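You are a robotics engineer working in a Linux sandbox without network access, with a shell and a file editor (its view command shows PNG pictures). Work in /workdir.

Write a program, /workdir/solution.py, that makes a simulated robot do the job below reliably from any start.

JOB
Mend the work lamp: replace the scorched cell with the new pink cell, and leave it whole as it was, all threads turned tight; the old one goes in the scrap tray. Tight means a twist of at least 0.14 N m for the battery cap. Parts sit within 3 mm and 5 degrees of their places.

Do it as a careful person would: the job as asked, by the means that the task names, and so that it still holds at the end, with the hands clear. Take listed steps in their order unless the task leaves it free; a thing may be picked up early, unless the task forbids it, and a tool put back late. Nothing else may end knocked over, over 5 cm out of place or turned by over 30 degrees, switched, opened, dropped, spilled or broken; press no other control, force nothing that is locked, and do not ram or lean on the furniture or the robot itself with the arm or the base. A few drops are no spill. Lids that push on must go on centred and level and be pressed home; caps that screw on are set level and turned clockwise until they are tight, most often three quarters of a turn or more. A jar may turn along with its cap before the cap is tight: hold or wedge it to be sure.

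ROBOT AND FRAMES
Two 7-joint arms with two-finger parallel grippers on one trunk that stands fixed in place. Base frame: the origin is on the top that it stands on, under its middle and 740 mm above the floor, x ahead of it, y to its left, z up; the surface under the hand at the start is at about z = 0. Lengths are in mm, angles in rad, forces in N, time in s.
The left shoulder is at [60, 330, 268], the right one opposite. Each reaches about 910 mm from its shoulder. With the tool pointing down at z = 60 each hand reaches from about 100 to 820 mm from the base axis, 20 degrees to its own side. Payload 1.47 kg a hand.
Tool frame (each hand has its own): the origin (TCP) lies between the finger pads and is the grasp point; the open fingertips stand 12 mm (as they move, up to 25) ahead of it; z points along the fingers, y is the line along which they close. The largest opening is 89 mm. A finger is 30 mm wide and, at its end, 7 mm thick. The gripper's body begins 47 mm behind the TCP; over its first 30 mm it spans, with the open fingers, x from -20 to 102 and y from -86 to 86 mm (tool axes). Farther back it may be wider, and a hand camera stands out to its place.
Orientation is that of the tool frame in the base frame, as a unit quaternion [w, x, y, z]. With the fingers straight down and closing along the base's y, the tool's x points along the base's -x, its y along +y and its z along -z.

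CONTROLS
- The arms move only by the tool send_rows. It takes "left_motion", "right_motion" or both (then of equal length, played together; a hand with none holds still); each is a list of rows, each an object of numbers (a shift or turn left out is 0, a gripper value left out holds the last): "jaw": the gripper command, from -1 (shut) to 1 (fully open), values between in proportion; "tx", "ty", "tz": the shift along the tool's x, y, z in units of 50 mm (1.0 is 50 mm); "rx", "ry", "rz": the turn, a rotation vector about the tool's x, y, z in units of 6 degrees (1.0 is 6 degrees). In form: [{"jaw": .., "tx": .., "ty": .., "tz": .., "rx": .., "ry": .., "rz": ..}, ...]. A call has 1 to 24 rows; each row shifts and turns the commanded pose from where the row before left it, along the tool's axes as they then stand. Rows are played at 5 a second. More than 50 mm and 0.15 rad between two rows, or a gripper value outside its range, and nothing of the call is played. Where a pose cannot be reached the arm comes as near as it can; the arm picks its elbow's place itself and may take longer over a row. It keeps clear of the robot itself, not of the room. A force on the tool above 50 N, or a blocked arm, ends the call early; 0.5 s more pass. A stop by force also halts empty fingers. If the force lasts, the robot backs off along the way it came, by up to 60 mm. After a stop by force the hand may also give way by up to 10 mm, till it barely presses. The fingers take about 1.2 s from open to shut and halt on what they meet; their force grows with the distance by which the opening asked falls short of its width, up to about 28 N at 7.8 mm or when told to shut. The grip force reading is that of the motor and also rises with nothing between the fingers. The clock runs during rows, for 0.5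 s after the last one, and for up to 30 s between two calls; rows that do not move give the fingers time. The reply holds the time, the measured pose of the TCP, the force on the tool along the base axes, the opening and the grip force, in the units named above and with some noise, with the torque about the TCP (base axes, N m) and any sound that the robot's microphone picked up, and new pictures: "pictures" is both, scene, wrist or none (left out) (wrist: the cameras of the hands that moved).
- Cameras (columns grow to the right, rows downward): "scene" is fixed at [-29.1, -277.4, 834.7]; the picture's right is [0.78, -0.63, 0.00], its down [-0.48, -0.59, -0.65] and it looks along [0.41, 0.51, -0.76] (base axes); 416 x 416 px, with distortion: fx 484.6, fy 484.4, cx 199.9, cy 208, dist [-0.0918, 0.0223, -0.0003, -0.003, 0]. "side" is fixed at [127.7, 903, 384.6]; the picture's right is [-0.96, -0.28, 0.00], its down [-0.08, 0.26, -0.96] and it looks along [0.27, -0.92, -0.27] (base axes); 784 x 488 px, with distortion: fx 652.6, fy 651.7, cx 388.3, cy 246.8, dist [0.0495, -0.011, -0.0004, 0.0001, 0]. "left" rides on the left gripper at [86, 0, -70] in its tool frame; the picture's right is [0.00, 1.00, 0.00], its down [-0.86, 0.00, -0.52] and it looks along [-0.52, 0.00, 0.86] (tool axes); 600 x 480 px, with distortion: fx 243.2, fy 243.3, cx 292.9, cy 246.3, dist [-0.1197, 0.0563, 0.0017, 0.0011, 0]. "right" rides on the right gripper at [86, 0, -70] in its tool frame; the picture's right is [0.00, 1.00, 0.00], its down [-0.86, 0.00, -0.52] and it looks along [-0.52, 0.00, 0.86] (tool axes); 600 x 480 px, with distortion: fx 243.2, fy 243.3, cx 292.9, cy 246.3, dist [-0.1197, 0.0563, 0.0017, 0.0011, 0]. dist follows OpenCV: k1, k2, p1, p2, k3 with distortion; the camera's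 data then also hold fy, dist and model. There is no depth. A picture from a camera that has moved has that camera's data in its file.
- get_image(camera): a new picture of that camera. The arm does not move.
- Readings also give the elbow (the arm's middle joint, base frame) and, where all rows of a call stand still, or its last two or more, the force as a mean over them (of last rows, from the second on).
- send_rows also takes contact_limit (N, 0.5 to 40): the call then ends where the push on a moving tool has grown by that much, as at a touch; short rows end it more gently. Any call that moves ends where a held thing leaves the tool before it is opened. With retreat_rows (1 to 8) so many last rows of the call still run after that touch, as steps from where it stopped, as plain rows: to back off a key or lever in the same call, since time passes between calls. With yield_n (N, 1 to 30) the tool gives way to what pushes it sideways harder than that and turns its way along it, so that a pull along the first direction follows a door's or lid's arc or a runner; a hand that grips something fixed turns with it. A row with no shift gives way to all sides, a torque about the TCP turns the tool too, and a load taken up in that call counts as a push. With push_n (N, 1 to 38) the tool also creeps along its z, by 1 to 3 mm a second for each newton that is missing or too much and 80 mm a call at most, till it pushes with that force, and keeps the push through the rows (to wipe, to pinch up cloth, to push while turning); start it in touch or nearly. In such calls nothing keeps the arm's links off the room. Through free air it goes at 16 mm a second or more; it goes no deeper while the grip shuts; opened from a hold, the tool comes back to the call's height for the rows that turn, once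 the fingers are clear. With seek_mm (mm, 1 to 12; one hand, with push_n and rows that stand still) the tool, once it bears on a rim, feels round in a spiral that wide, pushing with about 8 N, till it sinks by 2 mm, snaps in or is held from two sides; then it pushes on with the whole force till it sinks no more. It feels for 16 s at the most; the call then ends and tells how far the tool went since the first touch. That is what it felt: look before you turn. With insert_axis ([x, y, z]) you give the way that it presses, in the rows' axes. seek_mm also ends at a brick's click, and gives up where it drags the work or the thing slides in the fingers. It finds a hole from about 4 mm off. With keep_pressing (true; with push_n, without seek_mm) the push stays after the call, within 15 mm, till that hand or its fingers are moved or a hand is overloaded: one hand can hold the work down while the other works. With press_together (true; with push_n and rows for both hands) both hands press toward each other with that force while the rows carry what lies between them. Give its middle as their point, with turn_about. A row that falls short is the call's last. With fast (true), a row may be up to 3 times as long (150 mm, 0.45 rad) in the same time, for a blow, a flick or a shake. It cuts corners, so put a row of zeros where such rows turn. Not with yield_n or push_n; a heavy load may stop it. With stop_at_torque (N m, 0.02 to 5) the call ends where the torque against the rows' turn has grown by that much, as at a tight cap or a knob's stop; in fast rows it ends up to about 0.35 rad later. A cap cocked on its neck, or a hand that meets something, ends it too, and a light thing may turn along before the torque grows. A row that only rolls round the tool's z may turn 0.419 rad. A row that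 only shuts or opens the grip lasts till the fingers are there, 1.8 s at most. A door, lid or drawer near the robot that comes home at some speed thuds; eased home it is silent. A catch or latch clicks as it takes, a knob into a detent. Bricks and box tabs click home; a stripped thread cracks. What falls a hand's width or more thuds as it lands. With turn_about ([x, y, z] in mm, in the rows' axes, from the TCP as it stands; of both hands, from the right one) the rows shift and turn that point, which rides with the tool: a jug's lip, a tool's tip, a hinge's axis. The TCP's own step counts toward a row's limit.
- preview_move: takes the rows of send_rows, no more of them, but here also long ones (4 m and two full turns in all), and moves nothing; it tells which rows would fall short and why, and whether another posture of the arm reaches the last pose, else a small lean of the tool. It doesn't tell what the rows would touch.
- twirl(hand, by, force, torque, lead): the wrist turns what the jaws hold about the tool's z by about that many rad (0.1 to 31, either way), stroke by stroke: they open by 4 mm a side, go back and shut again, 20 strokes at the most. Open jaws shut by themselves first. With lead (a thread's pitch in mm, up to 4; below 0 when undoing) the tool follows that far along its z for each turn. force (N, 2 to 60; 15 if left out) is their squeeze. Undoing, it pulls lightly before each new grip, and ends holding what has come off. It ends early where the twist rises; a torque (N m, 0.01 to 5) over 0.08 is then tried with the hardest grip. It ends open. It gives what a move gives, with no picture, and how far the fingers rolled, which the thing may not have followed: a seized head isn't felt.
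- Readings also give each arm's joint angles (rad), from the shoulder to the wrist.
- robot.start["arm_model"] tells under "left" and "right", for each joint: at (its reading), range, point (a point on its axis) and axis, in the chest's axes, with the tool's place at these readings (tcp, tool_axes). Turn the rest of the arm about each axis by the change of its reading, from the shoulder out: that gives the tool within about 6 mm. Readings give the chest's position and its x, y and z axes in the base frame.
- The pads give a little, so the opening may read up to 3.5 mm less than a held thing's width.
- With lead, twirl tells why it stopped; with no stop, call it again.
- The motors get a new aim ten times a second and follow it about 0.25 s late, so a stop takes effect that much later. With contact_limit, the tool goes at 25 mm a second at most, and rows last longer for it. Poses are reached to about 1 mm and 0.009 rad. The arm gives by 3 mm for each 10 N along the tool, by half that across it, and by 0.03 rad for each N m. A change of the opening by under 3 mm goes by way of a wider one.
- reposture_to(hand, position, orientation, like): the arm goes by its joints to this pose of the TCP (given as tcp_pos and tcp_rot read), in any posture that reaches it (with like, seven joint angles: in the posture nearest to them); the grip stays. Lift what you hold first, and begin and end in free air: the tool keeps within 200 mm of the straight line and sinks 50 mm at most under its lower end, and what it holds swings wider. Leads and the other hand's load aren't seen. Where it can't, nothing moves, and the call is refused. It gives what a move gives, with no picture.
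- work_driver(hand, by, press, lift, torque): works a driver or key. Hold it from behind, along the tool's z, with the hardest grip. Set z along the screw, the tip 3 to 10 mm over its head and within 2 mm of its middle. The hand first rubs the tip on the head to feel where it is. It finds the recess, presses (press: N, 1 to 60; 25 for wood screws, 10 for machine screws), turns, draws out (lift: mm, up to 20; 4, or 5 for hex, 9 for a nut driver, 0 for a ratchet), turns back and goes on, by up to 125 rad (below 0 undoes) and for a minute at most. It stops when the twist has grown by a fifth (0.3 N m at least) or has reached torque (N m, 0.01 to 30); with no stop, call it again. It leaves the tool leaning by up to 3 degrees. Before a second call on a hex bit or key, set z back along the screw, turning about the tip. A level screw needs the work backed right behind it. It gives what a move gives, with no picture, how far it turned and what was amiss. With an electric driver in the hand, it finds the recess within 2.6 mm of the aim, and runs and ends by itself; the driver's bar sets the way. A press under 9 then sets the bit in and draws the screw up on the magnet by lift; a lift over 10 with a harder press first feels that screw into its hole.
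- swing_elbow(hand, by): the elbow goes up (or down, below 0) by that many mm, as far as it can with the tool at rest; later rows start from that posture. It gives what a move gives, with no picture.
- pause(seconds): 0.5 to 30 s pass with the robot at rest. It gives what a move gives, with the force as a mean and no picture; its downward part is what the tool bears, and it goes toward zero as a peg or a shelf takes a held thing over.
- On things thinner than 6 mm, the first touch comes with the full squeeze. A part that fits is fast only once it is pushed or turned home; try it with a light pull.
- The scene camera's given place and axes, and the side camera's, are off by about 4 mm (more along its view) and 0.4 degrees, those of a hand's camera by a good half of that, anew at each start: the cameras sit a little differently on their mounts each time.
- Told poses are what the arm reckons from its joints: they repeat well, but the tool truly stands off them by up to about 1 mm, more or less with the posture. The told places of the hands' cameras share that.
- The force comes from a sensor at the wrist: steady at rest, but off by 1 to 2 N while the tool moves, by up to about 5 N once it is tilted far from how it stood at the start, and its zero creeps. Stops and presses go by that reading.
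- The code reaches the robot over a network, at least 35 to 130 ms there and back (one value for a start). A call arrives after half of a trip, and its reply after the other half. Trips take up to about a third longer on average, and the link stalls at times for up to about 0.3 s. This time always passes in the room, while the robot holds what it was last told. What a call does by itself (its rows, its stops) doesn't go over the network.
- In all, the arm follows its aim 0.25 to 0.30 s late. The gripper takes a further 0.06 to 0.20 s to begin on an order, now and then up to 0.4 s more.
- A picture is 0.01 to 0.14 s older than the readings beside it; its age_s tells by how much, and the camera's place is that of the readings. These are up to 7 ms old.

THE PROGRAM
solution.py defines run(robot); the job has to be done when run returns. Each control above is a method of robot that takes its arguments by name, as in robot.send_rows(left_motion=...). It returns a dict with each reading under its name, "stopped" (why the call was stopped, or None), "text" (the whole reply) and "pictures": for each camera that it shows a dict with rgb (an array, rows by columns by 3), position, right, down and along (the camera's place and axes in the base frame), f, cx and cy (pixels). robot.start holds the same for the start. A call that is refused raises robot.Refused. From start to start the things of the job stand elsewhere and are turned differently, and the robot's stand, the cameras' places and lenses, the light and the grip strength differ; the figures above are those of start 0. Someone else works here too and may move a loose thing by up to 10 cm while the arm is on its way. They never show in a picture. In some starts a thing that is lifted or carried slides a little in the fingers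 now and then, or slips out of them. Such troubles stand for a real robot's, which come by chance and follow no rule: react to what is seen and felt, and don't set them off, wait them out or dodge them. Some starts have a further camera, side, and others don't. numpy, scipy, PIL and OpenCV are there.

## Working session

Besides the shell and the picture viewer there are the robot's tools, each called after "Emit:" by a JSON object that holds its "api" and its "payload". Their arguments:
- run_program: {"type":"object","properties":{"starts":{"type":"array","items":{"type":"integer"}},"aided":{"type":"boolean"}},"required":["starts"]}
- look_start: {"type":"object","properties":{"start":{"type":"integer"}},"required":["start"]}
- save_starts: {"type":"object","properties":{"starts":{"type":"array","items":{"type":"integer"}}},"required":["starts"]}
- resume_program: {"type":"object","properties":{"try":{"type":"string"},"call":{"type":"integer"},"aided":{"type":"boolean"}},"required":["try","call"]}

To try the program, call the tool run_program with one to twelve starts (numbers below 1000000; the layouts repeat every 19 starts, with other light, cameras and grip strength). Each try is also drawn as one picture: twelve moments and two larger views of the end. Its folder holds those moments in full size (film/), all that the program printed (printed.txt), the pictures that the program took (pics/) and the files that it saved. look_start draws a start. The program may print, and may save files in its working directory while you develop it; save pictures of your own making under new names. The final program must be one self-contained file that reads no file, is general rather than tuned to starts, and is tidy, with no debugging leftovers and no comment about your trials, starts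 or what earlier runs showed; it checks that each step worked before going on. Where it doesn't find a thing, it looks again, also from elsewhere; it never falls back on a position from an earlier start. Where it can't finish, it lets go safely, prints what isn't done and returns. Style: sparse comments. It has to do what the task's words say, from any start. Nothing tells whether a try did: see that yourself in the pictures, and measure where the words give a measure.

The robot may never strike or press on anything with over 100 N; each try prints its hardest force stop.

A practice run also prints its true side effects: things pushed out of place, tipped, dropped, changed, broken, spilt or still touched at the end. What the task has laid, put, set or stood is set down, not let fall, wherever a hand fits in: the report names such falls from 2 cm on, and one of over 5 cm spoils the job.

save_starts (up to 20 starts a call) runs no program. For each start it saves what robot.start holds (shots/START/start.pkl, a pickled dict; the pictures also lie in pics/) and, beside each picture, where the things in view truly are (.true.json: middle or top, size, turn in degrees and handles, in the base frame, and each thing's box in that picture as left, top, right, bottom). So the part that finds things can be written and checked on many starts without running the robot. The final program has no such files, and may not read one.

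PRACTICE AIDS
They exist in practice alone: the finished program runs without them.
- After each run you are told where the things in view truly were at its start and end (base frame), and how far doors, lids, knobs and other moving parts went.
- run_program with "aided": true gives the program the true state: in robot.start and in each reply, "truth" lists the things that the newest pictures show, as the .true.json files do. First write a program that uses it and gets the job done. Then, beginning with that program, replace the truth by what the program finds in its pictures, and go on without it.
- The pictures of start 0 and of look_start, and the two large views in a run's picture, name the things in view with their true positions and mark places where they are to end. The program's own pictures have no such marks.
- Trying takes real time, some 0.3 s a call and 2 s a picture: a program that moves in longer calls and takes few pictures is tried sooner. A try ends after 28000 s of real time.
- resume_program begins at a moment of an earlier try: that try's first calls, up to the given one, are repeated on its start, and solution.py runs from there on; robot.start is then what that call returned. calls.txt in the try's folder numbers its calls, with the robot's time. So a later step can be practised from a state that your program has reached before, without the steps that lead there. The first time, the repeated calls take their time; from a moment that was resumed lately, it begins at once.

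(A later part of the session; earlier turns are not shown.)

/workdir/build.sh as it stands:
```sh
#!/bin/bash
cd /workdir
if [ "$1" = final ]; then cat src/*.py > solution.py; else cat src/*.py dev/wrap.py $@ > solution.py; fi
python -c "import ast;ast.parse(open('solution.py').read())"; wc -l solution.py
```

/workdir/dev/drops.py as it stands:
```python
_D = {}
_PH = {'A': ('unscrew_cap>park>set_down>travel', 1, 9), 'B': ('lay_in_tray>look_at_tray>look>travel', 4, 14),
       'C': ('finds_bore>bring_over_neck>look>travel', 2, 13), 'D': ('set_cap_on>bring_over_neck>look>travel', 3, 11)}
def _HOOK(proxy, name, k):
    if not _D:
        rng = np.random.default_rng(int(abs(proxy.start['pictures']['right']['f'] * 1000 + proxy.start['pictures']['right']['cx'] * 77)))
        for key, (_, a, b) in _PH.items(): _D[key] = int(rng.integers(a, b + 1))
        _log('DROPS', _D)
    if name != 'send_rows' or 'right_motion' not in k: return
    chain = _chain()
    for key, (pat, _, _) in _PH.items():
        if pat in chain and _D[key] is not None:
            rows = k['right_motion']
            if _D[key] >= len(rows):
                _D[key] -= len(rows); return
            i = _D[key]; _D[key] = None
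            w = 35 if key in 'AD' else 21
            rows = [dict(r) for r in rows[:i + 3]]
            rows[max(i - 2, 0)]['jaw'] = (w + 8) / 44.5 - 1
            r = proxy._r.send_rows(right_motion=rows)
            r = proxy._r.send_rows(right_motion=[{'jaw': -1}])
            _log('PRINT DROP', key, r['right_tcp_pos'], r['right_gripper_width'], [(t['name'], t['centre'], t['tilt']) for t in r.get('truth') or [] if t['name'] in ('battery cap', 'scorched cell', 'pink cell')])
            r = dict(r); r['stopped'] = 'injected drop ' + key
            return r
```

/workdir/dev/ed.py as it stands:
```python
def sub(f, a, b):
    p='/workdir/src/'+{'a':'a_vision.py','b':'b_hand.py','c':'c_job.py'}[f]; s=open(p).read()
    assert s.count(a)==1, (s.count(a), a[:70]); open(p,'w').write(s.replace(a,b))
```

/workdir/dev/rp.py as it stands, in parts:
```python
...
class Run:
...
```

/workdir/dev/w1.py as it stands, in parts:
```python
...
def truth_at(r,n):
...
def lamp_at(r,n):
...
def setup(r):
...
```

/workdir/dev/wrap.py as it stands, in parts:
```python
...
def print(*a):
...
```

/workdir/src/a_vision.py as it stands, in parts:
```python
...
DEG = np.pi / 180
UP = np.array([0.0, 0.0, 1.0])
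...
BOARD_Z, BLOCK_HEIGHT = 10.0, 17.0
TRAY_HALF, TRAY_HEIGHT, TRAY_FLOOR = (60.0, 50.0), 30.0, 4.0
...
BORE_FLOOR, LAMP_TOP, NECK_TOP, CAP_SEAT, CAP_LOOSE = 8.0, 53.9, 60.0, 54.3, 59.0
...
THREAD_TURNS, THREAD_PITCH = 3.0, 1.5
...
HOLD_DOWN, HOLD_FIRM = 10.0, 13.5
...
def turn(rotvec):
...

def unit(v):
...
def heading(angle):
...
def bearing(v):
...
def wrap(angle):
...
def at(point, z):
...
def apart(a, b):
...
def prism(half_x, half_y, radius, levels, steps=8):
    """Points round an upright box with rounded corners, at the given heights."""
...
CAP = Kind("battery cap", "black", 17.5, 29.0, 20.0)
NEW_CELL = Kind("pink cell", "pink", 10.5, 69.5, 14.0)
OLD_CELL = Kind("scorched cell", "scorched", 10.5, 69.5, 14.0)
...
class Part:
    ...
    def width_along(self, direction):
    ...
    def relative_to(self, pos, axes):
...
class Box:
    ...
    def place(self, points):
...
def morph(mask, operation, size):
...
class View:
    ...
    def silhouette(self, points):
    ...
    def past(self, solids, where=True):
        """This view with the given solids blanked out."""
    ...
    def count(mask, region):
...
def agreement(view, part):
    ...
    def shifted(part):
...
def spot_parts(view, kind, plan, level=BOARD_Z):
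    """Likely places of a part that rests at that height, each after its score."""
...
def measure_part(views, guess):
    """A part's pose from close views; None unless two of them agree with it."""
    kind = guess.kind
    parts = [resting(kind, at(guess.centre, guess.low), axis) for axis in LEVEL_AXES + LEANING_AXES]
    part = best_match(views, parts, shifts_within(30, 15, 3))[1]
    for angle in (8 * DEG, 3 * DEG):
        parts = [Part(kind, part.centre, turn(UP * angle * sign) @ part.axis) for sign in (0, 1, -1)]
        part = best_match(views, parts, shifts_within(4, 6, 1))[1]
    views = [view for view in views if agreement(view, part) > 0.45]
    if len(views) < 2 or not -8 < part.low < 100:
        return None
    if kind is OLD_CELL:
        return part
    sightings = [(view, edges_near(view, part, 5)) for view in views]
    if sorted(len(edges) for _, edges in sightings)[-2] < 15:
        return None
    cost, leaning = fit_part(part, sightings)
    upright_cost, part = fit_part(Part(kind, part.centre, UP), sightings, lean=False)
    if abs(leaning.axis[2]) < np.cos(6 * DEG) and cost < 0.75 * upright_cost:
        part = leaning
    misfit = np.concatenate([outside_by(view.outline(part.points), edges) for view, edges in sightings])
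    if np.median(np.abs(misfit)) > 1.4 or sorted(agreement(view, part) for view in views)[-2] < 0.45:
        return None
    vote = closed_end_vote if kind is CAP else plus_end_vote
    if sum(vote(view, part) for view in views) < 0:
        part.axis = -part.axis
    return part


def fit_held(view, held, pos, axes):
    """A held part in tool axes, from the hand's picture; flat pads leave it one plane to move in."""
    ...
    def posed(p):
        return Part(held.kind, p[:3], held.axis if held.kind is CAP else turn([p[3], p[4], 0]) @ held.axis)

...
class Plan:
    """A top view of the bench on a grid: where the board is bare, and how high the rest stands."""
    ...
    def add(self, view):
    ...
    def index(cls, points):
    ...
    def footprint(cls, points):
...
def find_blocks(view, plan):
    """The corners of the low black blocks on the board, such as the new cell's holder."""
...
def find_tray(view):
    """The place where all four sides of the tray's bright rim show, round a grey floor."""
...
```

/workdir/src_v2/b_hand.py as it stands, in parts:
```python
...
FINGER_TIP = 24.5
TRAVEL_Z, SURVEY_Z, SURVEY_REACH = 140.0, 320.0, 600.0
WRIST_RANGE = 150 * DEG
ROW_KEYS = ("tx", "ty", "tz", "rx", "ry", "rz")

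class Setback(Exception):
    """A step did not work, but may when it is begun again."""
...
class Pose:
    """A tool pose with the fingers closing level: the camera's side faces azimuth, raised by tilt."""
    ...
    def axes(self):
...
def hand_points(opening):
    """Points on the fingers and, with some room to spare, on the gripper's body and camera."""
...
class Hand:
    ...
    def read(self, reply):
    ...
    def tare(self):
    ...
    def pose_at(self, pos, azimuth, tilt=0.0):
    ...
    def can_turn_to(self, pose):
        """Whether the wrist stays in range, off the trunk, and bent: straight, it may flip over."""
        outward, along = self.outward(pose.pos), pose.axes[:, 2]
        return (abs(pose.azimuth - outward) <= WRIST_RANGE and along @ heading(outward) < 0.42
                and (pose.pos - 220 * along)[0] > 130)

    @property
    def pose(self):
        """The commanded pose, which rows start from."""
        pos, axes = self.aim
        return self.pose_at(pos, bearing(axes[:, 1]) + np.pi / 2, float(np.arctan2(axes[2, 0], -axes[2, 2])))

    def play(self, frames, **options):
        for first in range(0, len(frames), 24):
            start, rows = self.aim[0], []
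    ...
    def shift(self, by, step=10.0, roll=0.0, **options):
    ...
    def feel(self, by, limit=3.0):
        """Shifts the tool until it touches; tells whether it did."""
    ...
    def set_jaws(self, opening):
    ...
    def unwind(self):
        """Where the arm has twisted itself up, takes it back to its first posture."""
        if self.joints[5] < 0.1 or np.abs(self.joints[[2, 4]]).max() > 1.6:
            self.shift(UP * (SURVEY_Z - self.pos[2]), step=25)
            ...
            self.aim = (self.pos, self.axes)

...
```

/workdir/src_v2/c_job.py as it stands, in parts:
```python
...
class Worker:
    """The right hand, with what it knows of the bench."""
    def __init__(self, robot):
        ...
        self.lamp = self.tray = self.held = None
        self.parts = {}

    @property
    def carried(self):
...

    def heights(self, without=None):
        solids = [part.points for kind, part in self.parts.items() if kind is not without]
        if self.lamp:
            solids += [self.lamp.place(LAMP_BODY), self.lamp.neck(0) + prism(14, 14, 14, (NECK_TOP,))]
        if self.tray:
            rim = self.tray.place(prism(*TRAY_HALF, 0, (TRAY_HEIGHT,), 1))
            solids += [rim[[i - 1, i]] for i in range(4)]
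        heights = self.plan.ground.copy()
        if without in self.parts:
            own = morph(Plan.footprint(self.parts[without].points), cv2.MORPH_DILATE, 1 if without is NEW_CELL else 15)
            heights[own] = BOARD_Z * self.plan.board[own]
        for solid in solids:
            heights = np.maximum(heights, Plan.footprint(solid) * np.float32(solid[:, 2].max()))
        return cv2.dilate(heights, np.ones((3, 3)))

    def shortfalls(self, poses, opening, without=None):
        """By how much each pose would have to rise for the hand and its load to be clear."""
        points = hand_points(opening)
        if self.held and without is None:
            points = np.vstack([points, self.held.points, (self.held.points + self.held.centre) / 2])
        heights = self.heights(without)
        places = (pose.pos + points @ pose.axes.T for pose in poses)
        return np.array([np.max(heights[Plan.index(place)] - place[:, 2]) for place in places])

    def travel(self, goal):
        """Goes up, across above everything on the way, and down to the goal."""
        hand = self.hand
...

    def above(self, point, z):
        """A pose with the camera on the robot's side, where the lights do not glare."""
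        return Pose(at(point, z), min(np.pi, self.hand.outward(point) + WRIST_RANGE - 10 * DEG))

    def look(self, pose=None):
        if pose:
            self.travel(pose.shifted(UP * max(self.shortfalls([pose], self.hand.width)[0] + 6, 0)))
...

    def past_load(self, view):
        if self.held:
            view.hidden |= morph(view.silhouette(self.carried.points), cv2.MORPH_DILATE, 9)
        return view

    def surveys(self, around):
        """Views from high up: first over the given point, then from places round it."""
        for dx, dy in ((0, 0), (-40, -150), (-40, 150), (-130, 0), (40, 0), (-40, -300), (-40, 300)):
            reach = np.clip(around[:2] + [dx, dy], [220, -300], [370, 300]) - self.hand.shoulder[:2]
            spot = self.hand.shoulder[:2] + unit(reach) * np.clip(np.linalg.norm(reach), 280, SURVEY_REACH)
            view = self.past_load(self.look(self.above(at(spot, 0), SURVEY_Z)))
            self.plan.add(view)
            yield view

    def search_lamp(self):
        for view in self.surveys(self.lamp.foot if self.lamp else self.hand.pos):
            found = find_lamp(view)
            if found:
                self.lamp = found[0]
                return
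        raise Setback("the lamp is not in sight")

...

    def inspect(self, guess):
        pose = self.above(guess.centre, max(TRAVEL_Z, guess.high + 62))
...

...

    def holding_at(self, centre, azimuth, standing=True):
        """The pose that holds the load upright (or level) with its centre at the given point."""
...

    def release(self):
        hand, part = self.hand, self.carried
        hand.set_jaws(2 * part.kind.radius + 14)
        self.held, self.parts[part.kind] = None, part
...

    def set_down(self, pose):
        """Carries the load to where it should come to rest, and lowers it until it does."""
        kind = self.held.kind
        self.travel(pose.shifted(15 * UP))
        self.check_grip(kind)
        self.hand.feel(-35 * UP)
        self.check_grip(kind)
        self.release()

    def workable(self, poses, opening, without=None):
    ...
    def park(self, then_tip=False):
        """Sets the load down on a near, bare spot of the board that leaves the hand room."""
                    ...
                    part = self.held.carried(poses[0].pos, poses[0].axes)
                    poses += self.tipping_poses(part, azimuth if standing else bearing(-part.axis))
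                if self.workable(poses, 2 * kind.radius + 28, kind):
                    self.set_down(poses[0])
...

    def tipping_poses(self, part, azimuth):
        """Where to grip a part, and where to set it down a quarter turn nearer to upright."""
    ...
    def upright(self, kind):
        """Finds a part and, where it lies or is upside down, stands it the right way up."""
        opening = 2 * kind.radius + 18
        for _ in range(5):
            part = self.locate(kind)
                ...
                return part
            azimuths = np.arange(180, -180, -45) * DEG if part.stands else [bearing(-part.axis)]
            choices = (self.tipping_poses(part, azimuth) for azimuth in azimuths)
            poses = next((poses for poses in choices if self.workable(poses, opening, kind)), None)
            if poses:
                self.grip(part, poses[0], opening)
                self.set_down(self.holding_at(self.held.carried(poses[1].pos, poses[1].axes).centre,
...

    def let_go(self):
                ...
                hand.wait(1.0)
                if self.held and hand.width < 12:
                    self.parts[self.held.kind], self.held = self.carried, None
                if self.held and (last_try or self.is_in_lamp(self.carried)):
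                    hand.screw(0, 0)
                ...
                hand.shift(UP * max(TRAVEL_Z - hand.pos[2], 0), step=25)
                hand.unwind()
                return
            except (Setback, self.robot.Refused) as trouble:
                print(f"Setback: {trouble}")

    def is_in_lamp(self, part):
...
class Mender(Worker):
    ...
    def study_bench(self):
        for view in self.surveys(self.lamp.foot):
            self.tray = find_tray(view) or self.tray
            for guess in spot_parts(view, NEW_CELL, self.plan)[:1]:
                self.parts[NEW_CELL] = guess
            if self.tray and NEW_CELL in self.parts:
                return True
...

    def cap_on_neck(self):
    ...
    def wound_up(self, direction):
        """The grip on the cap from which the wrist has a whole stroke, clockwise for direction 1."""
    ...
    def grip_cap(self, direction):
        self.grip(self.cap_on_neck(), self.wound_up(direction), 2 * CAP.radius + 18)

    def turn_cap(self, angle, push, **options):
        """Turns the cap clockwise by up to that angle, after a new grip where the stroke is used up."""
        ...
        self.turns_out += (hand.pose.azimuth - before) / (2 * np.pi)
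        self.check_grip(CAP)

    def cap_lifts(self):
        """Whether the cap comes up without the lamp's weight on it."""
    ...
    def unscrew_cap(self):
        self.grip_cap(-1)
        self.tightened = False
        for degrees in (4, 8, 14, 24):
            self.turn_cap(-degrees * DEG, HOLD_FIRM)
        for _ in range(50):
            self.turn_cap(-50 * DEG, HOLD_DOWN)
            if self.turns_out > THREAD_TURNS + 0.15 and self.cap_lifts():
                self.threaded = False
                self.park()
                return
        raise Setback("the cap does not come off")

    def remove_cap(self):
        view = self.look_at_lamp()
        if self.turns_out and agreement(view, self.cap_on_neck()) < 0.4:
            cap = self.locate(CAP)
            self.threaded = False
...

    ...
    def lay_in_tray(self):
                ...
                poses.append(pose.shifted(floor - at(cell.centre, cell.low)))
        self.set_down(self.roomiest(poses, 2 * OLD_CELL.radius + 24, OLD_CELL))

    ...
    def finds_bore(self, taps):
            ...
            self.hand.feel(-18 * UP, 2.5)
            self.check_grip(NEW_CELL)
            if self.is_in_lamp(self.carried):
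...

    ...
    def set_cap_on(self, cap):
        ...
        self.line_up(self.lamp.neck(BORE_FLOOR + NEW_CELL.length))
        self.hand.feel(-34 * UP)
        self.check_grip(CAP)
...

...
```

```bash
cd /workdir && python - <<'E'
exec(open('dev/ed.py').read())
sub('a','held.axis if held.kind is CAP else turn([p[3], p[4], 0]) @ held.axis)','turn([p[3], p[4], 0]) @ held.axis)')
# hand
sub('b','''TRAVEL_Z, SURVEY_Z, SURVEY_REACH = 140.0, 320.0, 600.0
WRIST_RANGE = 150 * DEG
''','''ACROSS_JAWS = np.array([0.0, 1.0, 0.0])
TRAVEL_Z, SURVEY_Z = 140.0, 320.0
WRIST_RANGE = 150 * DEG
# The wrist joint lies behind the TCP and beside the tool's axis.
WRIST_BEHIND, WRIST_BESIDE, WRIST_REACH = 247.0, 76.0, 630.0
''')
sub('b','''        """Whether the wrist stays in range, off the trunk, and bent: straight, it may flip over."""
        outward, along = self.outward(pose.pos), pose.axes[:, 2]
        return (abs(pose.azimuth - outward) <= WRIST_RANGE and along @ heading(outward) < 0.42
                and (pose.pos - 220 * along)[0] > 130)
''','''        """Whether the wrist stays in range and reach, off the trunk, and bent: straight, it may flip over."""
        outward, along = self.outward(pose.pos), pose.axes[:, 2]
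        arm = pose.pos - WRIST_BEHIND * along - self.shoulder
        stretch = np.hypot(arm @ along, np.linalg.norm(np.cross(arm, along)) - WRIST_BESIDE)
        return (abs(pose.azimuth - outward) <= WRIST_RANGE and stretch < WRIST_REACH + 10
                and along @ heading(outward) < 0.42 and arm[0] > 50)

    def within_reach(self, pos):
        """The nearest point at that height which the upright tool reaches with ease."""
        arm = pos + WRIST_BEHIND * UP - self.shoulder
        limit = np.sqrt((WRIST_REACH - 15) ** 2 - arm[2] ** 2) + WRIST_BESIDE
        return at(self.shoulder + unit(at(arm, 0)) * np.clip(np.hypot(*arm[:2]), 240, limit), pos[2])
''')
sub('b','''        pos, axes = self.aim
        return self.pose_at(pos, bearing(axes[:, 1]) + np.pi / 2, float(np.arctan2(axes[2, 0], -axes[2, 2])))
''','''        pos, axes = self.aim
        wound = self.outward(pos) - self.joints[6]
        azimuth = wound + wrap(bearing(axes[:, 1]) + np.pi / 2 - wound)
        return Pose(pos, azimuth, float(np.arctan2(axes[2, 0], -axes[2, 2])))
''')
sub('b','''        if self.joints[5] < 0.1 or np.abs(self.joints[[2, 4]]).max() > 1.6:''','''        if self.joints[5] < 0.1 or np.abs(self.joints[[2, 4]]).max() > 1.6 or abs(self.axes[2, 1]) > 0.02:''')
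s=open('src/c_job.py').read()
def rep(a,b,new):
    global s
    i=s.index(a); j=s.index(b,i); s=s[:i]+new+s[j:]
rep('    def heights(','    def travel(','''    def heights(self, without=None):
        solids = self.blocks + [part.points for kind, part in self.parts.items() if kind is not without]
        if self.lamp:
            solids += self.lamp.solids
        if self.tray:
            rim = self.tray.place(prism(*TRAY_HALF, 0, (TRAY_HEIGHT,), 1))
            solids += [rim[[i - 1, i]] for i in range(4)]
        heights = self.plan.ground.copy()
        if without in self.parts and without is not NEW_CELL:
            own = morph(Plan.footprint(self.parts[without].points), cv2.MORPH_DILATE, 9)
            heights[own] = BOARD_Z * self.plan.board[own]
        for solid in solids:
            heights = np.maximum(heights, Plan.footprint(solid) * np.float32(solid[:, 2].max()))
        return cv2.dilate(heights, np.ones((3, 3)))

    def shortfalls(self, poses, openings, without=None):
        """By how much each pose would have to rise for the hand and its load to be clear."""
        load = np.zeros((0, 3))
        if self.held and without is None:
            load = np.vstack([self.held.points, (self.held.points + self.held.centre) / 2])
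        heights = self.heights(without)
        places = (pose.pos + np.vstack([hand_points(opening), load]) @ pose.axes.T
                  for pose, opening in zip(poses, np.broadcast_to(openings, len(poses))))
        return np.array([np.max(heights[Plan.index(place)] - place[:, 2]) for place in places])

''')
rep('    def above(','    def look(','''    def above(self, point, z):
        """A pose with the camera on the robot's side, where the lights do not glare."""
        azimuth = min(np.pi, self.hand.outward(point) + WRIST_RANGE - 10 * DEG)
        return Pose(self.hand.within_reach(at(point, z)), azimuth)

''')
rep('    def past_load(','    def search_lamp(','''    def past_load(self, view):
        return view.past([self.carried.points] if self.held else [])

    def past_fixtures(self, view, kind, level):
        """Blanks out the lamp and the blocks where they could hide a part at that height, or pass for it."""
        body, neck = self.lamp.solids
        if level < LAMP_TOP - 10:
            return view.past([body, neck] + (self.blocks if kind is CAP else []), ~view.masks["pink"])
        if kind is OLD_CELL:
            return view.past([neck]).past([body], ~view.silhouette(body[body[:, 2] > LAMP_TOP]))
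        return view

    def surveys(self, around):
        """Views from high up: first over the given point, then from places round it."""
        for dx, dy in ((0, 0), (-40, -150), (-40, 150), (-130, 0), (40, 0), (-40, -300), (-40, 300)):
            spot = np.clip(around[:2] + [dx, dy], [250, -220], [370, 300])
            view = self.past_load(self.look(self.above(at(spot, 0), SURVEY_Z)))
            self.plan.add(view)
            yield view

''')
rep('    def inspect(','    def holding_at(','''    def spot(self, view, kind):
        """Likely places of a part on the bench or on top of the lamp, the best first."""
        found = []
        for level, within in ((BOARD_Z, np.inf), (BOARD_Z + LAMP_TOP, 50)):
            found += [(score, part) for score, part in spot_parts(self.past_fixtures(view, kind, level), kind, self.plan, level)
                      if apart(part.centre, self.lamp.foot) < within]
        return [part for _, part in sorted(found, key=lambda pair: -pair[0])]

    def inspect(self, guess):
        """Measures a part from two sides, or from four unless it plainly stands upright."""
        pose, views = self.above(guess.centre, max(TRAVEL_Z, guess.high + 62)), []
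        for sides in ((75, 0), (225, 150)):
            for degrees in sides:
                view = self.look(Pose(pose.pos, pose.azimuth - degrees * DEG))
                views.append(self.past_fixtures(view, guess.kind, guess.low))
            part = measure_part(views, guess)
            if part and part.axis[2] == 1 and min(agreement(view, part) for view in views) > 0.75:
                break
        if part:
            if self.plan.board[Plan.index(part.points)].all():
                part.centre[2] += max(BOARD_Z - part.low, 0)
            self.parts[part.kind] = part
        return part

    def locate(self, kind):
        """Measures a part where it was last seen, or else searches the bench for it."""
        last = self.parts.get(kind)
        part = last and self.inspect(last)
        if part:
            return part
        self.parts.pop(kind, None)
        tried = []
        for view in self.surveys(last.centre if last else self.lamp.foot):
            for guess in self.spot(view, kind):
                reachable = apart(self.hand.within_reach(guess.centre), guess.centre) < 60
                if reachable and sum(apart(guess.centre, spot) < 20 for spot in tried) < 2:
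                    tried.append(guess.centre)
                    part = self.inspect(guess)
                    if part:
                        return part
        raise Setback(f"the {kind.name} is not in sight")

    def check_grip(self, held=None):
        held = held or self.held
        if not -3.5 < self.hand.width - held.width_along(ACROSS_JAWS) < 2.5:
            raise Setback(f"the {held.kind.name} is not between the fingers")

    def grip(self, part, pose, slack=18.0):
        """Closes in on a part along the fingers and grips it."""
        hand, way = self.hand, pose.axes[:, 2]
        lead = FINGER_TIP + 15 - np.min((part.points - pose.pos) @ way)
        hand.set_jaws(part.width_along(pose.axes[:, 1]) + slack)
        self.travel(pose.shifted(-lead * way))
        if part.kind is CAP or not self.is_in_lamp(part):
            if 0 <= agreement(self.past_fixtures(self.look(), part.kind, part.low), part) < 0.3:
                raise Setback(f"the {part.kind.name} is no longer where it was")
        if hand.feel((lead - 3) * way) and (pose.pos - hand.pos) @ way > 6:
            hand.shift(-20 * way)
            raise Setback(f"the fingers met something on their way to the {part.kind.name}")
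        hand.feel(-1.5 * way if hand.stopped else pose.pos - hand.pos)
        self.shut_on(part)

    def shut_on(self, part):
        hand = self.hand
        hand.tare()
        hand.set_jaws(0)
        held = part.relative_to(hand.pos, hand.axes)
        held.centre[1] = 0
        held.axis = unit(held.axis * (ACROSS_JAWS if abs(held.axis[1]) > 0.7 else 1 - ACROSS_JAWS))
        self.check_grip(held)
        self.held = held
        self.parts.pop(part.kind, None)

    def roomiest(self, poses, opening, without):
        """The first of the poses that is clear, or else the one nearest to it; opening depends on the pose."""
        poses = [pose for pose in poses if self.hand.can_turn_to(pose)]
        if not poses:
            raise Setback(f"the {without.name}'s place is out of reach")
        return poses[np.argmin(np.maximum(self.shortfalls(poses, list(map(opening, poses)), without), 0))]

    def take(self, part):
        """Grips a part from above, by its sides or else by its ends, where the hand has most room."""
        kind, slack = part.kind, 10.0
        usual = self.above(part.centre, 0).azimuth
        sides = bearing(part.axis) + np.array([0, np.pi])
        if abs(part.axis[2]) > np.cos(5 * DEG):
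            slack, sides = 18.0, usual - np.arange(0, 360, 30) * DEG
        if part.stands:
            upper = part.centre + part.axis * np.sign(part.axis[2]) * (kind.length - kind.grip_depth) / 2
            grips = [(at(upper, part.high - kind.grip_depth), sides)]
        else:
            grips = [(part.centre + part.axis * kind.length * t - 7.5 * UP, sides) for t in (0, 0.2, -0.2, 0.4, -0.4)]
            if abs(part.axis[2]) < 0.2:
                beside = unit(np.cross(part.axis, UP))
                grips += [(part.centre + beside * t - 7.5 * UP, sides + np.pi / 2) for t in (0, 8, -8)]
        poses = [self.hand.pose_at(spot + FINGER_TIP * UP, azimuth) for spot, azimuths in grips
                 for azimuth in sorted(azimuths, key=lambda a: abs(wrap(a - usual)))]
        self.grip(part, self.roomiest(poses, lambda pose: part.width_along(pose.axes[:, 1]) + slack, kind), slack)

''')
open('src/c_job.py','w').write(s)
sub('c','''        self.parts = {}

    @property''','''        self.parts, self.blocks = {}, []

    @property''')
sub('c','hand.set_jaws(2 * part.kind.radius + 14)','hand.set_jaws(self.held.width_along(ACROSS_JAWS) + 14)')
sub('c','''        kind = self.held.kind
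        self.travel(pose.shifted(15 * UP))
        self.check_grip(kind)
        self.hand.feel(-35 * UP)
        self.check_grip(kind)
''','''        self.travel(pose.shifted(15 * UP))
        self.check_grip()
        self.hand.feel(-35 * UP)
        self.check_grip()
''')
sub('c','''                    poses += self.tipping_poses(part, azimuth if standing else bearing(-part.axis))
                if self.workable(poses, 2 * kind.radius + 28, kind):''','''                    for spare in (-8 * DEG, 8 * DEG):
                        poses += self.tipping_poses(part, (azimuth if standing else bearing(-part.axis)) + spare)
                if self.workable(poses, self.hand.width + 28, kind):''')
sub('c','''        opening = 2 * kind.radius + 18
        for _ in range(5):''','''        for _ in range(6):''')
sub('c','np.arange(180, -180, -45) * DEG if part.stands','np.arange(180, -180, -10) * DEG if part.stands')
sub('c','self.workable(poses, opening, kind)), None)','self.workable(poses, 2 * kind.radius + 18, kind)), None)')
sub('c','self.grip(part, poses[0], opening)','self.grip(part, poses[0])')
sub('c','''        for view in self.surveys(self.lamp.foot):
            self.tray = find_tray(view) or self.tray
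            for guess in spot_parts(view, NEW_CELL, self.plan)[:1]:
                self.parts[NEW_CELL] = guess
            if self.tray and NEW_CELL in self.parts:''','''        for count, view in enumerate(self.surveys(self.lamp.foot), 1):
            self.tray = self.tray or find_tray(view)
            self.blocks += find_blocks(view.past(self.lamp.solids + [self.cap_on_neck().points]), self.plan)
            for guess in self.spot(view, NEW_CELL)[:1]:
                self.parts[NEW_CELL] = guess
            if count > 1 and self.tray and NEW_CELL in self.parts:''')
sub('c','''self.wound_up(direction), 2 * CAP.radius + 18)''','''self.wound_up(direction))''')
sub('c','''        self.grip_cap(-1)
        self.tightened = False
        for degrees in (4, 8, 14, 24):
            self.turn_cap(-degrees * DEG, HOLD_FIRM)
        for _ in range(50):
            self.turn_cap(-50 * DEG, HOLD_DOWN)
            if self.turns_out > THREAD_TURNS + 0.15 and self.cap_lifts():
                self.threaded = False
                self.park()
                return
''','''        self.grip_cap(-1)
        self.tightened = False
        for degrees in (4, 8, 14, 24) + (50,) * 50:
            at_end = self.hand.twist < -0.12 and self.turns_out > 0.5
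            if (at_end or self.turns_out > THREAD_TURNS + 0.15) and self.cap_lifts():
                self.threaded = False
                self.park()
                return
            if self.turns_out < 0.12:
                self.turn_cap(-degrees * DEG, HOLD_FIRM)
            else:
                self.turn_cap(-degrees * DEG, HOLD_DOWN, stop_at_torque=0.14)
''')
sub('c','''        if self.turns_out and agreement(view, self.cap_on_neck()) < 0.4:
''','''        if not self.threaded or self.turns_out and agreement(view, self.cap_on_neck()) < 0.4:
''')
sub('c','self.roomiest(poses, 2 * OLD_CELL.radius + 24, OLD_CELL)','self.roomiest(poses, lambda _: self.hand.width + 24, OLD_CELL)')
sub('c','''            self.check_grip(kind)
            seen = fit_held(view, self.held, hand.pos, hand.axes)
            if kind is NEW_CELL and seen and''','''            self.check_grip()
            seen = kind is NEW_CELL and fit_held(view, self.held, hand.pos, hand.axes)
            if seen and''')
sub('c','self.hand.feel(-34 * UP)','self.hand.feel(-38 * UP)')
sub('c','''                if self.held and hand.width < 12:
                    self.parts[self.held.kind], self.held = self.carried, None
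''','''                if hand.width < 12:
                    self.held = None
''')
s=open('src/c_job.py').read()
s=s.replace('self.check_grip(CAP)','self.check_grip()').replace('self.check_grip(NEW_CELL)','self.check_grip()')
open('src/c_job.py','w').write(s)
sub('a','abs(leaning.axis[2]) < np.cos(6 * DEG) and','abs(leaning.axis[2]) < np.cos((10 if kind is CAP else 6) * DEG) and')
E
grep -n "check_grip(\|2 \* kind.radius\|2 \* CAP" src/c_job.py
```

```text
159:    def check_grip(self, held=None):
186:        self.check_grip(held)
233:        self.check_grip()
235:        self.check_grip()
276:            poses = next((poses for poses in choices if self.workable(poses, 2 * kind.radius + 18, kind)), None)
385:            hand.set_jaws(2 * CAP.radius + 14)
396:        self.check_grip()
403:        self.check_grip()
477:            self.check_grip()
502:            self.check_grip()
525:        self.check_grip()
```

```bash
cd /workdir && python - <<'E'
exec(open('dev/ed.py').read())
sub('b','np.clip(np.hypot(*arm[:2]), 240, limit)','np.clip(np.hypot(*arm[:2]), 200 + pos[2] / 4, limit)')
sub('c','at_end = self.hand.twist < -0.12 and self.turns_out > 0.5','at_end = self.turns_out > 0.5 and (self.hand.stopped or self.hand.twist < -0.12)')
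sub('c','''                if hand.width < 12:
                    self.held = None
                if self.held and (last_try''','''                lost = self.held if hand.width < 12 else None
                if lost:
                    self.held = None
                elif self.held and (last_try''')
sub('c','''                hand.unwind()
                return
''','''                hand.unwind()
                if lost:
                    self.note(next(self.surveys(hand.pos)), lost.kind)
                return
''')
sub('c','''            for guess in self.spot(view, NEW_CELL)[:1]:
                self.parts[NEW_CELL] = guess
''','''            self.note(view, NEW_CELL)
''')
sub('c','''    def inspect(self, guess):''','''    def note(self, view, kind):
        for guess in self.spot(view, kind)[:1]:
            self.parts[kind] = guess

    def inspect(self, guess):''')
s=open('dev/drops.py').read()
s=s.replace("int(abs(proxy.start['pictures']['right']['f'] * 1000 + proxy.start['pictures']['right']['cx'] * 77))","int(abs(proxy.start['right_tcp_pos'][0] * 1000 + proxy.start['right_tcp_pos'][2] * 77))")
s=s.replace("travel', 1, 9)","travel', 3, 9)").replace("travel', 4, 14)","travel', 7, 15)")
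open('dev/drops.py','w').write(s)
E
cat > dev/w6.py <<'E'
exec(open('/workdir/dev/w1.py').read())
for d in [x for a in sys.argv[1:] for x in sorted(glob.glob('runs/'+a))]:
    r=Run(d)
    if not any('study_bench' in c for n,c in r.pics): continue
    plan,blocks=setup(r); w=Worker.__new__(Worker); w.plan=plan; w.blocks=blocks; seen=[]
    for n,c in r.pics:
        if 'surveys' not in c or 'study_lamp' in c: continue
        kind=NEW_CELL if 'study_bench' in c or 'fit_new' in c else OLD_CELL if 'scrap' in c else CAP
        t=truth_at(r,n)[kind.name]; v=r.view(n)
        key=(kind.name,tuple(t['centre']))
        if seen.count(key)>=3: continue
        seen.append(key); w.lamp=lamp_at(r,n); plan.add(v); t0=time.process_time()
        f=w.spot(v,kind)
        print(d[-2:],n,kind.name[:4],[int(x) for x in t['centre']],t['tilt'],'|',*[('OK%.0f'%apart(p.centre,t['centre']) if apart(p.centre,t['centre'])<25 and abs(p.centre[2]-t['centre'][2])<30 else p.centre.astype(int).tolist()) for p in f],'%.1fs'%(time.process_time()-t0))
E
python dev/w6.py '014*' '013*'
```

```text
49 21 pink [378, -243, 10] 90 | OK7 0.1s
49 143 scor [326, 66, 45] 0 | OK3 0.6s
49 145 scor [326, 66, 45] 0 | OK5 [310, 53, 98] 0.6s
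49 147 scor [326, 66, 45] 0 | OK3 0.6s
49 245 pink [391, -88, 45] 0 | OK0 0.1s
49 296 batt [376, -35, 25] 180 | OK2 [313, 255, 27] [292, 359, 27] [236, 373, 27] 0.8s
50 20 pink [312, -206, 10] 90 | OK4 0.2s
50 141 scor [298, 146, 21] 90 | OK22 0.6s
50 162 scor [373, 131, 21] 90 | OK5 0.6s
50 168 scor [373, 131, 21] 90 | OK4 0.6s
50 170 scor [373, 131, 21] 90 | OK3 0.6s
50 548 pink [397, -34, 45] 0 | OK0 0.1s
50 598 batt [364, 39, 28] 90 | OK1 [247, 417, 27] [312, 305, 27] 0.4s
52 20 pink [296, -155, 45] 0 | OK1 0.2s
52 176 pink [314, -81, 45] 0 | OK1 [302, -74, 98] 0.2s
52 231 batt [384, -41, 25] 180 | OK0 [255, 314, 27] 0.4s
52 241 batt [384, -41, 25] 180 | OK4 [408, 323, 27] [317, 203, 27] 0.4s
52 258 batt [384, -41, 25] 180 | OK2 [296, 307, 27] [315, 199, 27] 0.7s
53 20 pink [301, -101, 45] 0 | OK3 0.2s
53 93 batt [344, -34, 27] 90 | OK3 [294, 413, 27] 0.7s
53 105 batt [344, -34, 27] 90 | OK1 [253, 418, 27] 0.4s
53 117 batt [344, -34, 27] 90 | OK1 [255, 416, 27] 0.4s
54 20 pink [249, -139, 45] 0 | OK2 0.1s
54 93 batt [412, 32, 28] 90 | OK5 [262, 353, 27] 0.9s
54 111 batt [412, 32, 28] 90 | OK5 [363, 369, 27] [265, 260, 27] 0.8s
54 122 batt [412, 32, 28] 90 | OK6 [248, 356, 27] 0.5s
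37 20 pink [260, -151, 45] 0 | OK1 0.2s
38 20 pink [419, -103, 45] 0 | OK3 0.1s
39 20 pink [371, -210, 45] 0 | OK1 0.1s
40 20 pink [253, -131, 45] 0 | OK2 0.1s
41 20 pink [407, -199, 45] 0 | OK18 0.1s
41 119 pink [407, -199, 45] 0 | OK2 0.2s
42 20 pink [320, -169, 45] 0 | OK2 0.1s
43 20 pink [263, -173, 45] 0 | OK1 0.2s
44 20 pink [283, -89, 45] 0 | OK3 0.2s
45 20 pink [383, -156, 45] 0 | OK2 0.1s
46 20 pink [365, -179, 45] 0 | OK1 0.1s
47 20 pink [231, -133, 45] 0 | OK3 0.2s
47 140 pink [256, 0, 45] 0 | OK1 0.2s
48 20 pink [313, -135, 45] 0 | OK0 0.1s
```

```bash
cd /workdir && ./build.sh dev/drops.py && python -m pyflakes solution.py 2>/dev/null | head
```

```text
1522 solution.py
```

Emit:
{"api": "run_program", "payload": {"starts": [49,50,51,52,53,54], "aided": true}}

```text
start 49: the program ran to its end; ended at 738 s after 444 calls; force stops 0; side effects: none; picture: runs/015_start49/film.png
truly, at the start (base frame, mm): pink cell middle [378.0, -243.0, 10.0], turned -1.0 degrees; battery cap middle [322.0, 20.0, 79.0], turned -90.0 degrees; scrap tin top [352.0, 217.0, 14.0], turned -90.0 degrees; work lamp middle [320.0, 42.0, 40.0], turned -90.0 degrees; scrap tray middle [352.0, 217.0, 25.0], turned -90.0 degrees; repair board middle [367.0, 42.0, 13.0], turned -90.0 degrees; blue t-shirt middle [329.0, -400.0, 25.0], its own corners (two of the hem, then the upper outer ends) [[328.0, -315.0, 2.0], [296.0, -399.0, 14.0], [429.0, -378.0, 1.0], [255.0, -385.0, 1.0]], the middle of its top edge [416.0, -467.0, 3.0], 19% lying open; work lamp leaflet middle [644.0, 130.0, 133.0], turned -91.0 degrees; teal t-shirt middle [590.0, -481.0, 25.0], its own corners (two of the hem, then the upper outer ends) [[504.0, -482.0, 2.0], [588.0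, -514.0, 14.0], [568.0, -382.0, 1.0], [574.0, -554.0, 1.0]], the middle of its top edge [656.0, -394.0, 3.0], 19% lying open; folded t-shirt middle [317.0, 485.0, 52.0], turned -90.0 degrees; folded t-shirt middle [322.0, 480.0, 31.0], turned -89.0 degrees
truly, at the end (base frame, mm): pink cell middle [321.0, 21.0, 53.0], turned -34.0 degrees; battery cap middle [321.0, 21.0, 79.0], turned -42.0 degrees; scorched cell middle [351.0, 213.0, 25.0], turned -146.0 degrees; scrap tin top [352.0, 212.0, 14.0], turned -90.0 degrees; scrap tray middle [352.0, 212.0, 25.0], turned -90.0 degrees; work lamp middle [320.0, 43.0, 40.0], turned -90.0 degrees; repair board middle [367.0, 42.0, 13.0], turned -90.0 degrees; folded t-shirt middle [317.0, 485.0, 52.0], turned -90.0 degrees; folded t-shirt middle [322.0, 480.0, 31.0], turned -89.0 degrees; work lamp leaflet middle [644.0, 130.0, 133.0], turned -91.0 degrees; folded t-shirt middle [325.0, 484.0, 10.0], turned -91.0 degrees
Setback: injected drop A
Setback: injected drop B
Setback: injected drop C
Setback: stopped in row 2 (right hand): the held thing left the tool; the commanded pose is now the measured one
Setback: injected drop D
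The lamp is mended.

start 50: the program ran to its end; ended at 1602 s after 870 calls; force stops 0; side effects: none; picture: runs/015_start50/film.png
truly, at the start (base frame, mm): pink cell middle [312.0, -206.0, 10.0], turned 177.0 degrees; battery cap middle [322.0, 70.0, 79.0], turned -90.0 degrees; scrap tin top [352.0, 267.0, 14.0], turned -90.0 degrees; work lamp middle [320.0, 92.0, 40.0], turned -90.0 degrees; scrap tray middle [352.0, 267.0, 25.0], turned -90.0 degrees; repair board middle [367.0, 92.0, 13.0], turned -90.0 degrees; blue t-shirt middle [329.0, -350.0, 25.0], its own corners (two of the hem, then the upper outer ends) [[328.0, -265.0, 2.0], [296.0, -349.0, 14.0], [429.0, -328.0, 1.0], [255.0, -335.0, 1.0]], the middle of its top edge [416.0, -417.0, 3.0], 19% lying open; work lamp leaflet middle [647.0, 176.0, 133.0], turned -89.0 degrees
truly, at the end (base frame, mm): pink cell middle [322.0, 69.0, 53.0], turned 54.0 degrees; battery cap middle [322.0, 70.0, 79.0], turned -69.0 degrees; scorched cell middle [352.0, 269.0, 24.0], turned -146.0 degrees; scrap tin top [352.0, 268.0, 14.0], turned -90.0 degrees; scrap tray middle [352.0, 268.0, 25.0], turned -90.0 degrees; work lamp middle [320.0, 91.0, 40.0], turned -88.0 degrees; repair board middle [367.0, 92.0, 13.0], turned -90.0 degrees; folded t-shirt middle [317.0, 535.0, 52.0], turned -90.0 degrees; folded t-shirt middle [322.0, 530.0, 31.0], turned -89.0 degrees; folded t-shirt middle [325.0, 534.0, 10.0], turned -91.0 degrees; work lamp leaflet middle [647.0, 176.0, 133.0], turned -89.0 degrees
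Setback: injected drop A
Setback: injected drop B
Setback: the scorched cell is not between the fingers
Setback: the scorched cell is not between the fingers
Setback: the scorched cell is not between the fingers
Setback: the scorched cell is not between the fingers
Setback: the scorched cell is not between the fingers
Setback: the scorched cell is not between the fingers
Setback: the scorched cell is not between the fingers
Setback: the scorched cell is not between the fingers
Setback: the scorched cell is not between the fingers
Setback: injected drop C
Setback: there is no free place on the board
Setback: there is no free place on the board
Setback: there is no free place on the board
Setback: there is no free place on the board
Setback: there is no free place on the board
Setback: there is no free place on the board
Setback: there is no free place on the board
Setback: there is no free place on the board
Setback: there is no free place on the board
Setback: there is no free place on the board
Setback: there is no free place on the board
Setback: there is no free place on the board
Setback: there is no free place on the board
Setback: there is no free place on the board
Setback: there is no free place on the board
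Setback: there is no free place on the board
Setback: there is no free place on the board
Setback: there is no free place on the board
Setback: injected drop D
Setback: the battery cap is not between the fingers
The lamp is mended.

start 51: the program ran to its end; ended at 527 s after 327 calls; force stops 0; side effects: none; picture: runs/015_start51/film.png
truly, at the start (base frame, mm): pink cell middle [287.0, -188.0, 45.0], turned -141.0 degrees; battery cap middle [322.0, -80.0, 79.0], turned -90.0 degrees; scrap tin top [352.0, 117.0, 14.0], turned -90.0 degrees; work lamp leaflet middle [618.0, -116.0, 133.0], turned -89.0 degrees; scrap tray middle [352.0, 117.0, 25.0], turned -90.0 degrees; work lamp middle [320.0, -58.0, 40.0], turned -90.0 degrees; teal t-shirt middle [590.0, -581.0, 25.0], its own corners (two of the hem, then the upper outer ends) [[504.0, -582.0, 2.0], [588.0, -614.0, 14.0], [568.0, -482.0, 1.0], [574.0, -655.0, 1.0]], the middle of its top edge [656.0, -494.0, 3.0], 19% lying open; repair board middle [367.0, -58.0, 13.0], turned -90.0 degrees; blue t-shirt middle [329.0, -501.0, 25.0], its own corners (two of the hem, then the upper outer ends) [[328.0, -415.0, 2.0], [296.0, -499.0, 14.0], [428.0, -478.0, 1.0], [255.0, -485.0, 1.0]], the middle of its top edge [416.0, -567.0, 3.0], 19% lying open; folded t-shirt middle [318.0, 385.0, 52.0], turned -90.0 degrees; folded t-shirt middle [322.0, 380.0, 31.0], turned -89.0 degrees
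truly, at the end (base frame, mm): pink cell middle [318.0, -81.0, 53.0], turned -132.0 degrees; battery cap middle [319.0, -81.0, 79.0], turned -156.0 degrees; scorched cell middle [363.0, 121.0, 25.0], turned -10.0 degrees; scrap tin top [352.0, 117.0, 14.0], turned -90.0 degrees; scrap tray middle [352.0, 117.0, 25.0], turned -90.0 degrees; work lamp middle [317.0, -59.0, 40.0], turned -89.0 degrees; repair board middle [367.0, -58.0, 13.0], turned -90.0 degrees; folded t-shirt middle [318.0, 385.0, 52.0], turned -90.0 degrees; folded t-shirt middle [322.0, 380.0, 31.0], turned -89.0 degrees; folded t-shirt middle [325.0, 384.0, 10.0], turned -91.0 degrees; work lamp leaflet middle [618.0, -116.0, 133.0], turned -89.0 degrees; module holder middle [418.0, 816.0, 12.0], turned -90.0 degrees
Setback: injected drop A
Setback: injected drop B
Setback: injected drop D
The lamp is mended.

start 52: the program ran to its end; ended at 584 s after 353 calls; force stops 0; side effects: none; picture: runs/015_start52/film.png
truly, at the start (base frame, mm): pink cell middle [296.0, -155.0, 45.0], turned 119.0 degrees; battery cap middle [322.0, -30.0, 79.0], turned -90.0 degrees; scrap tin top [352.0, 167.0, 14.0], turned -90.0 degrees; scrap tray middle [352.0, 167.0, 25.0], turned -90.0 degrees; work lamp leaflet middle [615.0, 59.0, 133.0], turned -87.0 degrees; work lamp middle [321.0, -8.0, 40.0], turned -90.0 degrees; repair board middle [367.0, -8.0, 13.0], turned -90.0 degrees; folded t-shirt middle [317.0, 435.0, 52.0], turned -90.0 degrees; folded t-shirt middle [322.0, 430.0, 31.0], turned -89.0 degrees; blue t-shirt middle [329.0, -450.0, 25.0], its own corners (two of the hem, then the upper outer ends) [[328.0, -365.0, 2.0], [296.0, -449.0, 14.0], [429.0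, -428.0, 1.0], [255.0, -435.0, 1.0]], the middle of its top edge [416.0, -517.0, 3.0], 19% lying open; folded t-shirt middle [325.0, 434.0, 10.0], turned -91.0 degrees
truly, at the end (base frame, mm): pink cell middle [322.0, -30.0, 53.0], turned 122.0 degrees; battery cap middle [321.0, -29.0, 79.0], turned -77.0 degrees; scorched cell middle [338.0, 169.0, 25.0], turned -150.0 degrees; scrap tin top [352.0, 168.0, 14.0], turned -90.0 degrees; scrap tray middle [352.0, 168.0, 25.0], turned -90.0 degrees; work lamp middle [320.0, -8.0, 40.0], turned -89.0 degrees; repair board middle [367.0, -7.0, 13.0], turned -90.0 degrees; folded t-shirt middle [317.0, 435.0, 52.0], turned -90.0 degrees; work lamp leaflet middle [615.0, 59.0, 133.0], turned -87.0 degrees; folded t-shirt middle [322.0, 430.0, 31.0], turned -89.0 degrees; folded t-shirt middle [325.0, 434.0, 10.0], turned -91.0 degrees
Setback: injected drop A
Setback: injected drop B
Setback: injected drop D
The lamp is mended.

start 53: the program ran to its end; ended at 598 s after 379 calls; force stops 0; side effects: lamp cell old on the floor; picture: runs/015_start53/film.png
truly, at the start (base frame, mm): pink cell middle [301.0, -101.0, 45.0], turned -99.0 degrees; battery cap middle [322.0, 70.0, 79.0], turned -90.0 degrees; scrap tin top [352.0, 267.0, 14.0], turned -90.0 degrees; scrap tray middle [352.0, 267.0, 25.0], turned -90.0 degrees; work lamp middle [320.0, 92.0, 40.0], turned -90.0 degrees; work lamp leaflet middle [614.0, 0.0, 133.0], turned -91.0 degrees; folded t-shirt middle [318.0, 535.0, 52.0], turned -90.0 degrees; repair board middle [367.0, 92.0, 13.0], turned -90.0 degrees; folded t-shirt middle [322.0, 530.0, 31.0], turned -89.0 degrees; folded t-shirt middle [325.0, 534.0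, 10.0], turned -91.0 degrees; blue t-shirt middle [329.0, -351.0, 25.0], its own corners (two of the hem, then the upper outer ends) [[328.0, -265.0, 2.0], [296.0, -349.0, 14.0], [428.0, -328.0, 1.0], [255.0, -335.0, 1.0]], the middle of its top edge [416.0, -417.0, 3.0], 19% lying open
truly, at the end (base frame, mm): pink cell middle [301.0, -101.0, 45.0], turned -99.0 degrees; battery cap middle [386.0, 2.0, 28.0], turned 41.0 degrees; scrap tin top [352.0, 267.0, 14.0], turned -90.0 degrees; folded t-shirt middle [318.0, 535.0, 52.0], turned -90.0 degrees; scrap tray middle [352.0, 267.0, 25.0], turned -90.0 degrees; work lamp middle [320.0, 92.0, 40.0], turned -90.0 degrees; folded t-shirt middle [322.0, 530.0, 31.0], turned -89.0 degrees; folded t-shirt middle [325.0, 534.0, 10.0], turned -91.0 degrees; repair board middle [367.0, 92.0, 13.0], turned -90.0 degrees
Setback: injected drop A
Setback: injected drop B
Setback: the scorched cell is not in sight
Setback: the scorched cell is not in sight
Setback: the scorched cell is not in sight
Setback: the scorched cell is not in sight
Setback: the scorched cell is not in sight
Setback: the scorched cell is not in sight
Setback: the scorched cell is not in sight
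Setback: the scorched cell is not in sight
Setback: the scorched cell is not in sight
Setback: the scorched cell is not in sight
Setback: the scorched cell is not in sight
Not done: putting the scorched cell in the scrap tray; putting the pink cell in the lamp; screwing the cap back on tight; checking the scrap tray

start 54: the program ran to its end; ended at 685 s after 398 calls; force stops 0; side effects: none; picture: runs/015_start54/film.png
truly, at the start (base frame, mm): pink cell middle [249.0, -139.0, 45.0], turned -17.0 degrees; battery cap middle [272.0, 20.0, 79.0], turned -90.0 degrees; scrap tin top [302.0, 217.0, 14.0], turned -90.0 degrees; work lamp leaflet middle [551.0, -33.0, 133.0], turned -90.0 degrees; scrap tray middle [302.0, 217.0, 25.0], turned -90.0 degrees; work lamp middle [270.0, 42.0, 40.0], turned -90.0 degrees; repair board middle [317.0, 42.0, 13.0], turned -90.0 degrees; blue t-shirt middle [279.0, -401.0, 25.0], its own corners (two of the hem, then the upper outer ends) [[278.0, -315.0, 2.0], [246.0, -399.0, 14.0], [378.0, -378.0, 1.0], [205.0, -385.0, 1.0]], the middle of its top edge [366.0, -467.0, 3.0], 19% lying open; folded t-shirt middle [268.0, 485.0, 52.0], turned -90.0 degrees; folded t-shirt middle [272.0, 480.0, 31.0], turned -89.0 degrees
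truly, at the end (base frame, mm): pink cell middle [271.0, 19.0, 53.0], turned 151.0 degrees; battery cap middle [272.0, 19.0, 79.0], turned -35.0 degrees; scorched cell middle [308.0, 227.0, 25.0], turned -148.0 degrees; scrap tin top [302.0, 217.0, 14.0], turned -90.0 degrees; scrap tray middle [302.0, 217.0, 25.0], turned -90.0 degrees; work lamp middle [271.0, 41.0, 40.0], turned -91.0 degrees; repair board middle [317.0, 42.0, 13.0], turned -90.0 degrees; folded t-shirt middle [268.0, 485.0, 52.0], turned -90.0 degrees; folded t-shirt middle [272.0, 480.0, 31.0], turned -89.0 degrees; folded t-shirt middle [275.0, 484.0, 10.0], turned -91.0 degrees; work lamp leaflet middle [551.0, -33.0, 133.0], turned -90.0 degrees
Setback: injected drop A
Setback: injected drop B
Setback: injected drop C
Setback: injected drop D
The lamp is mended.
```

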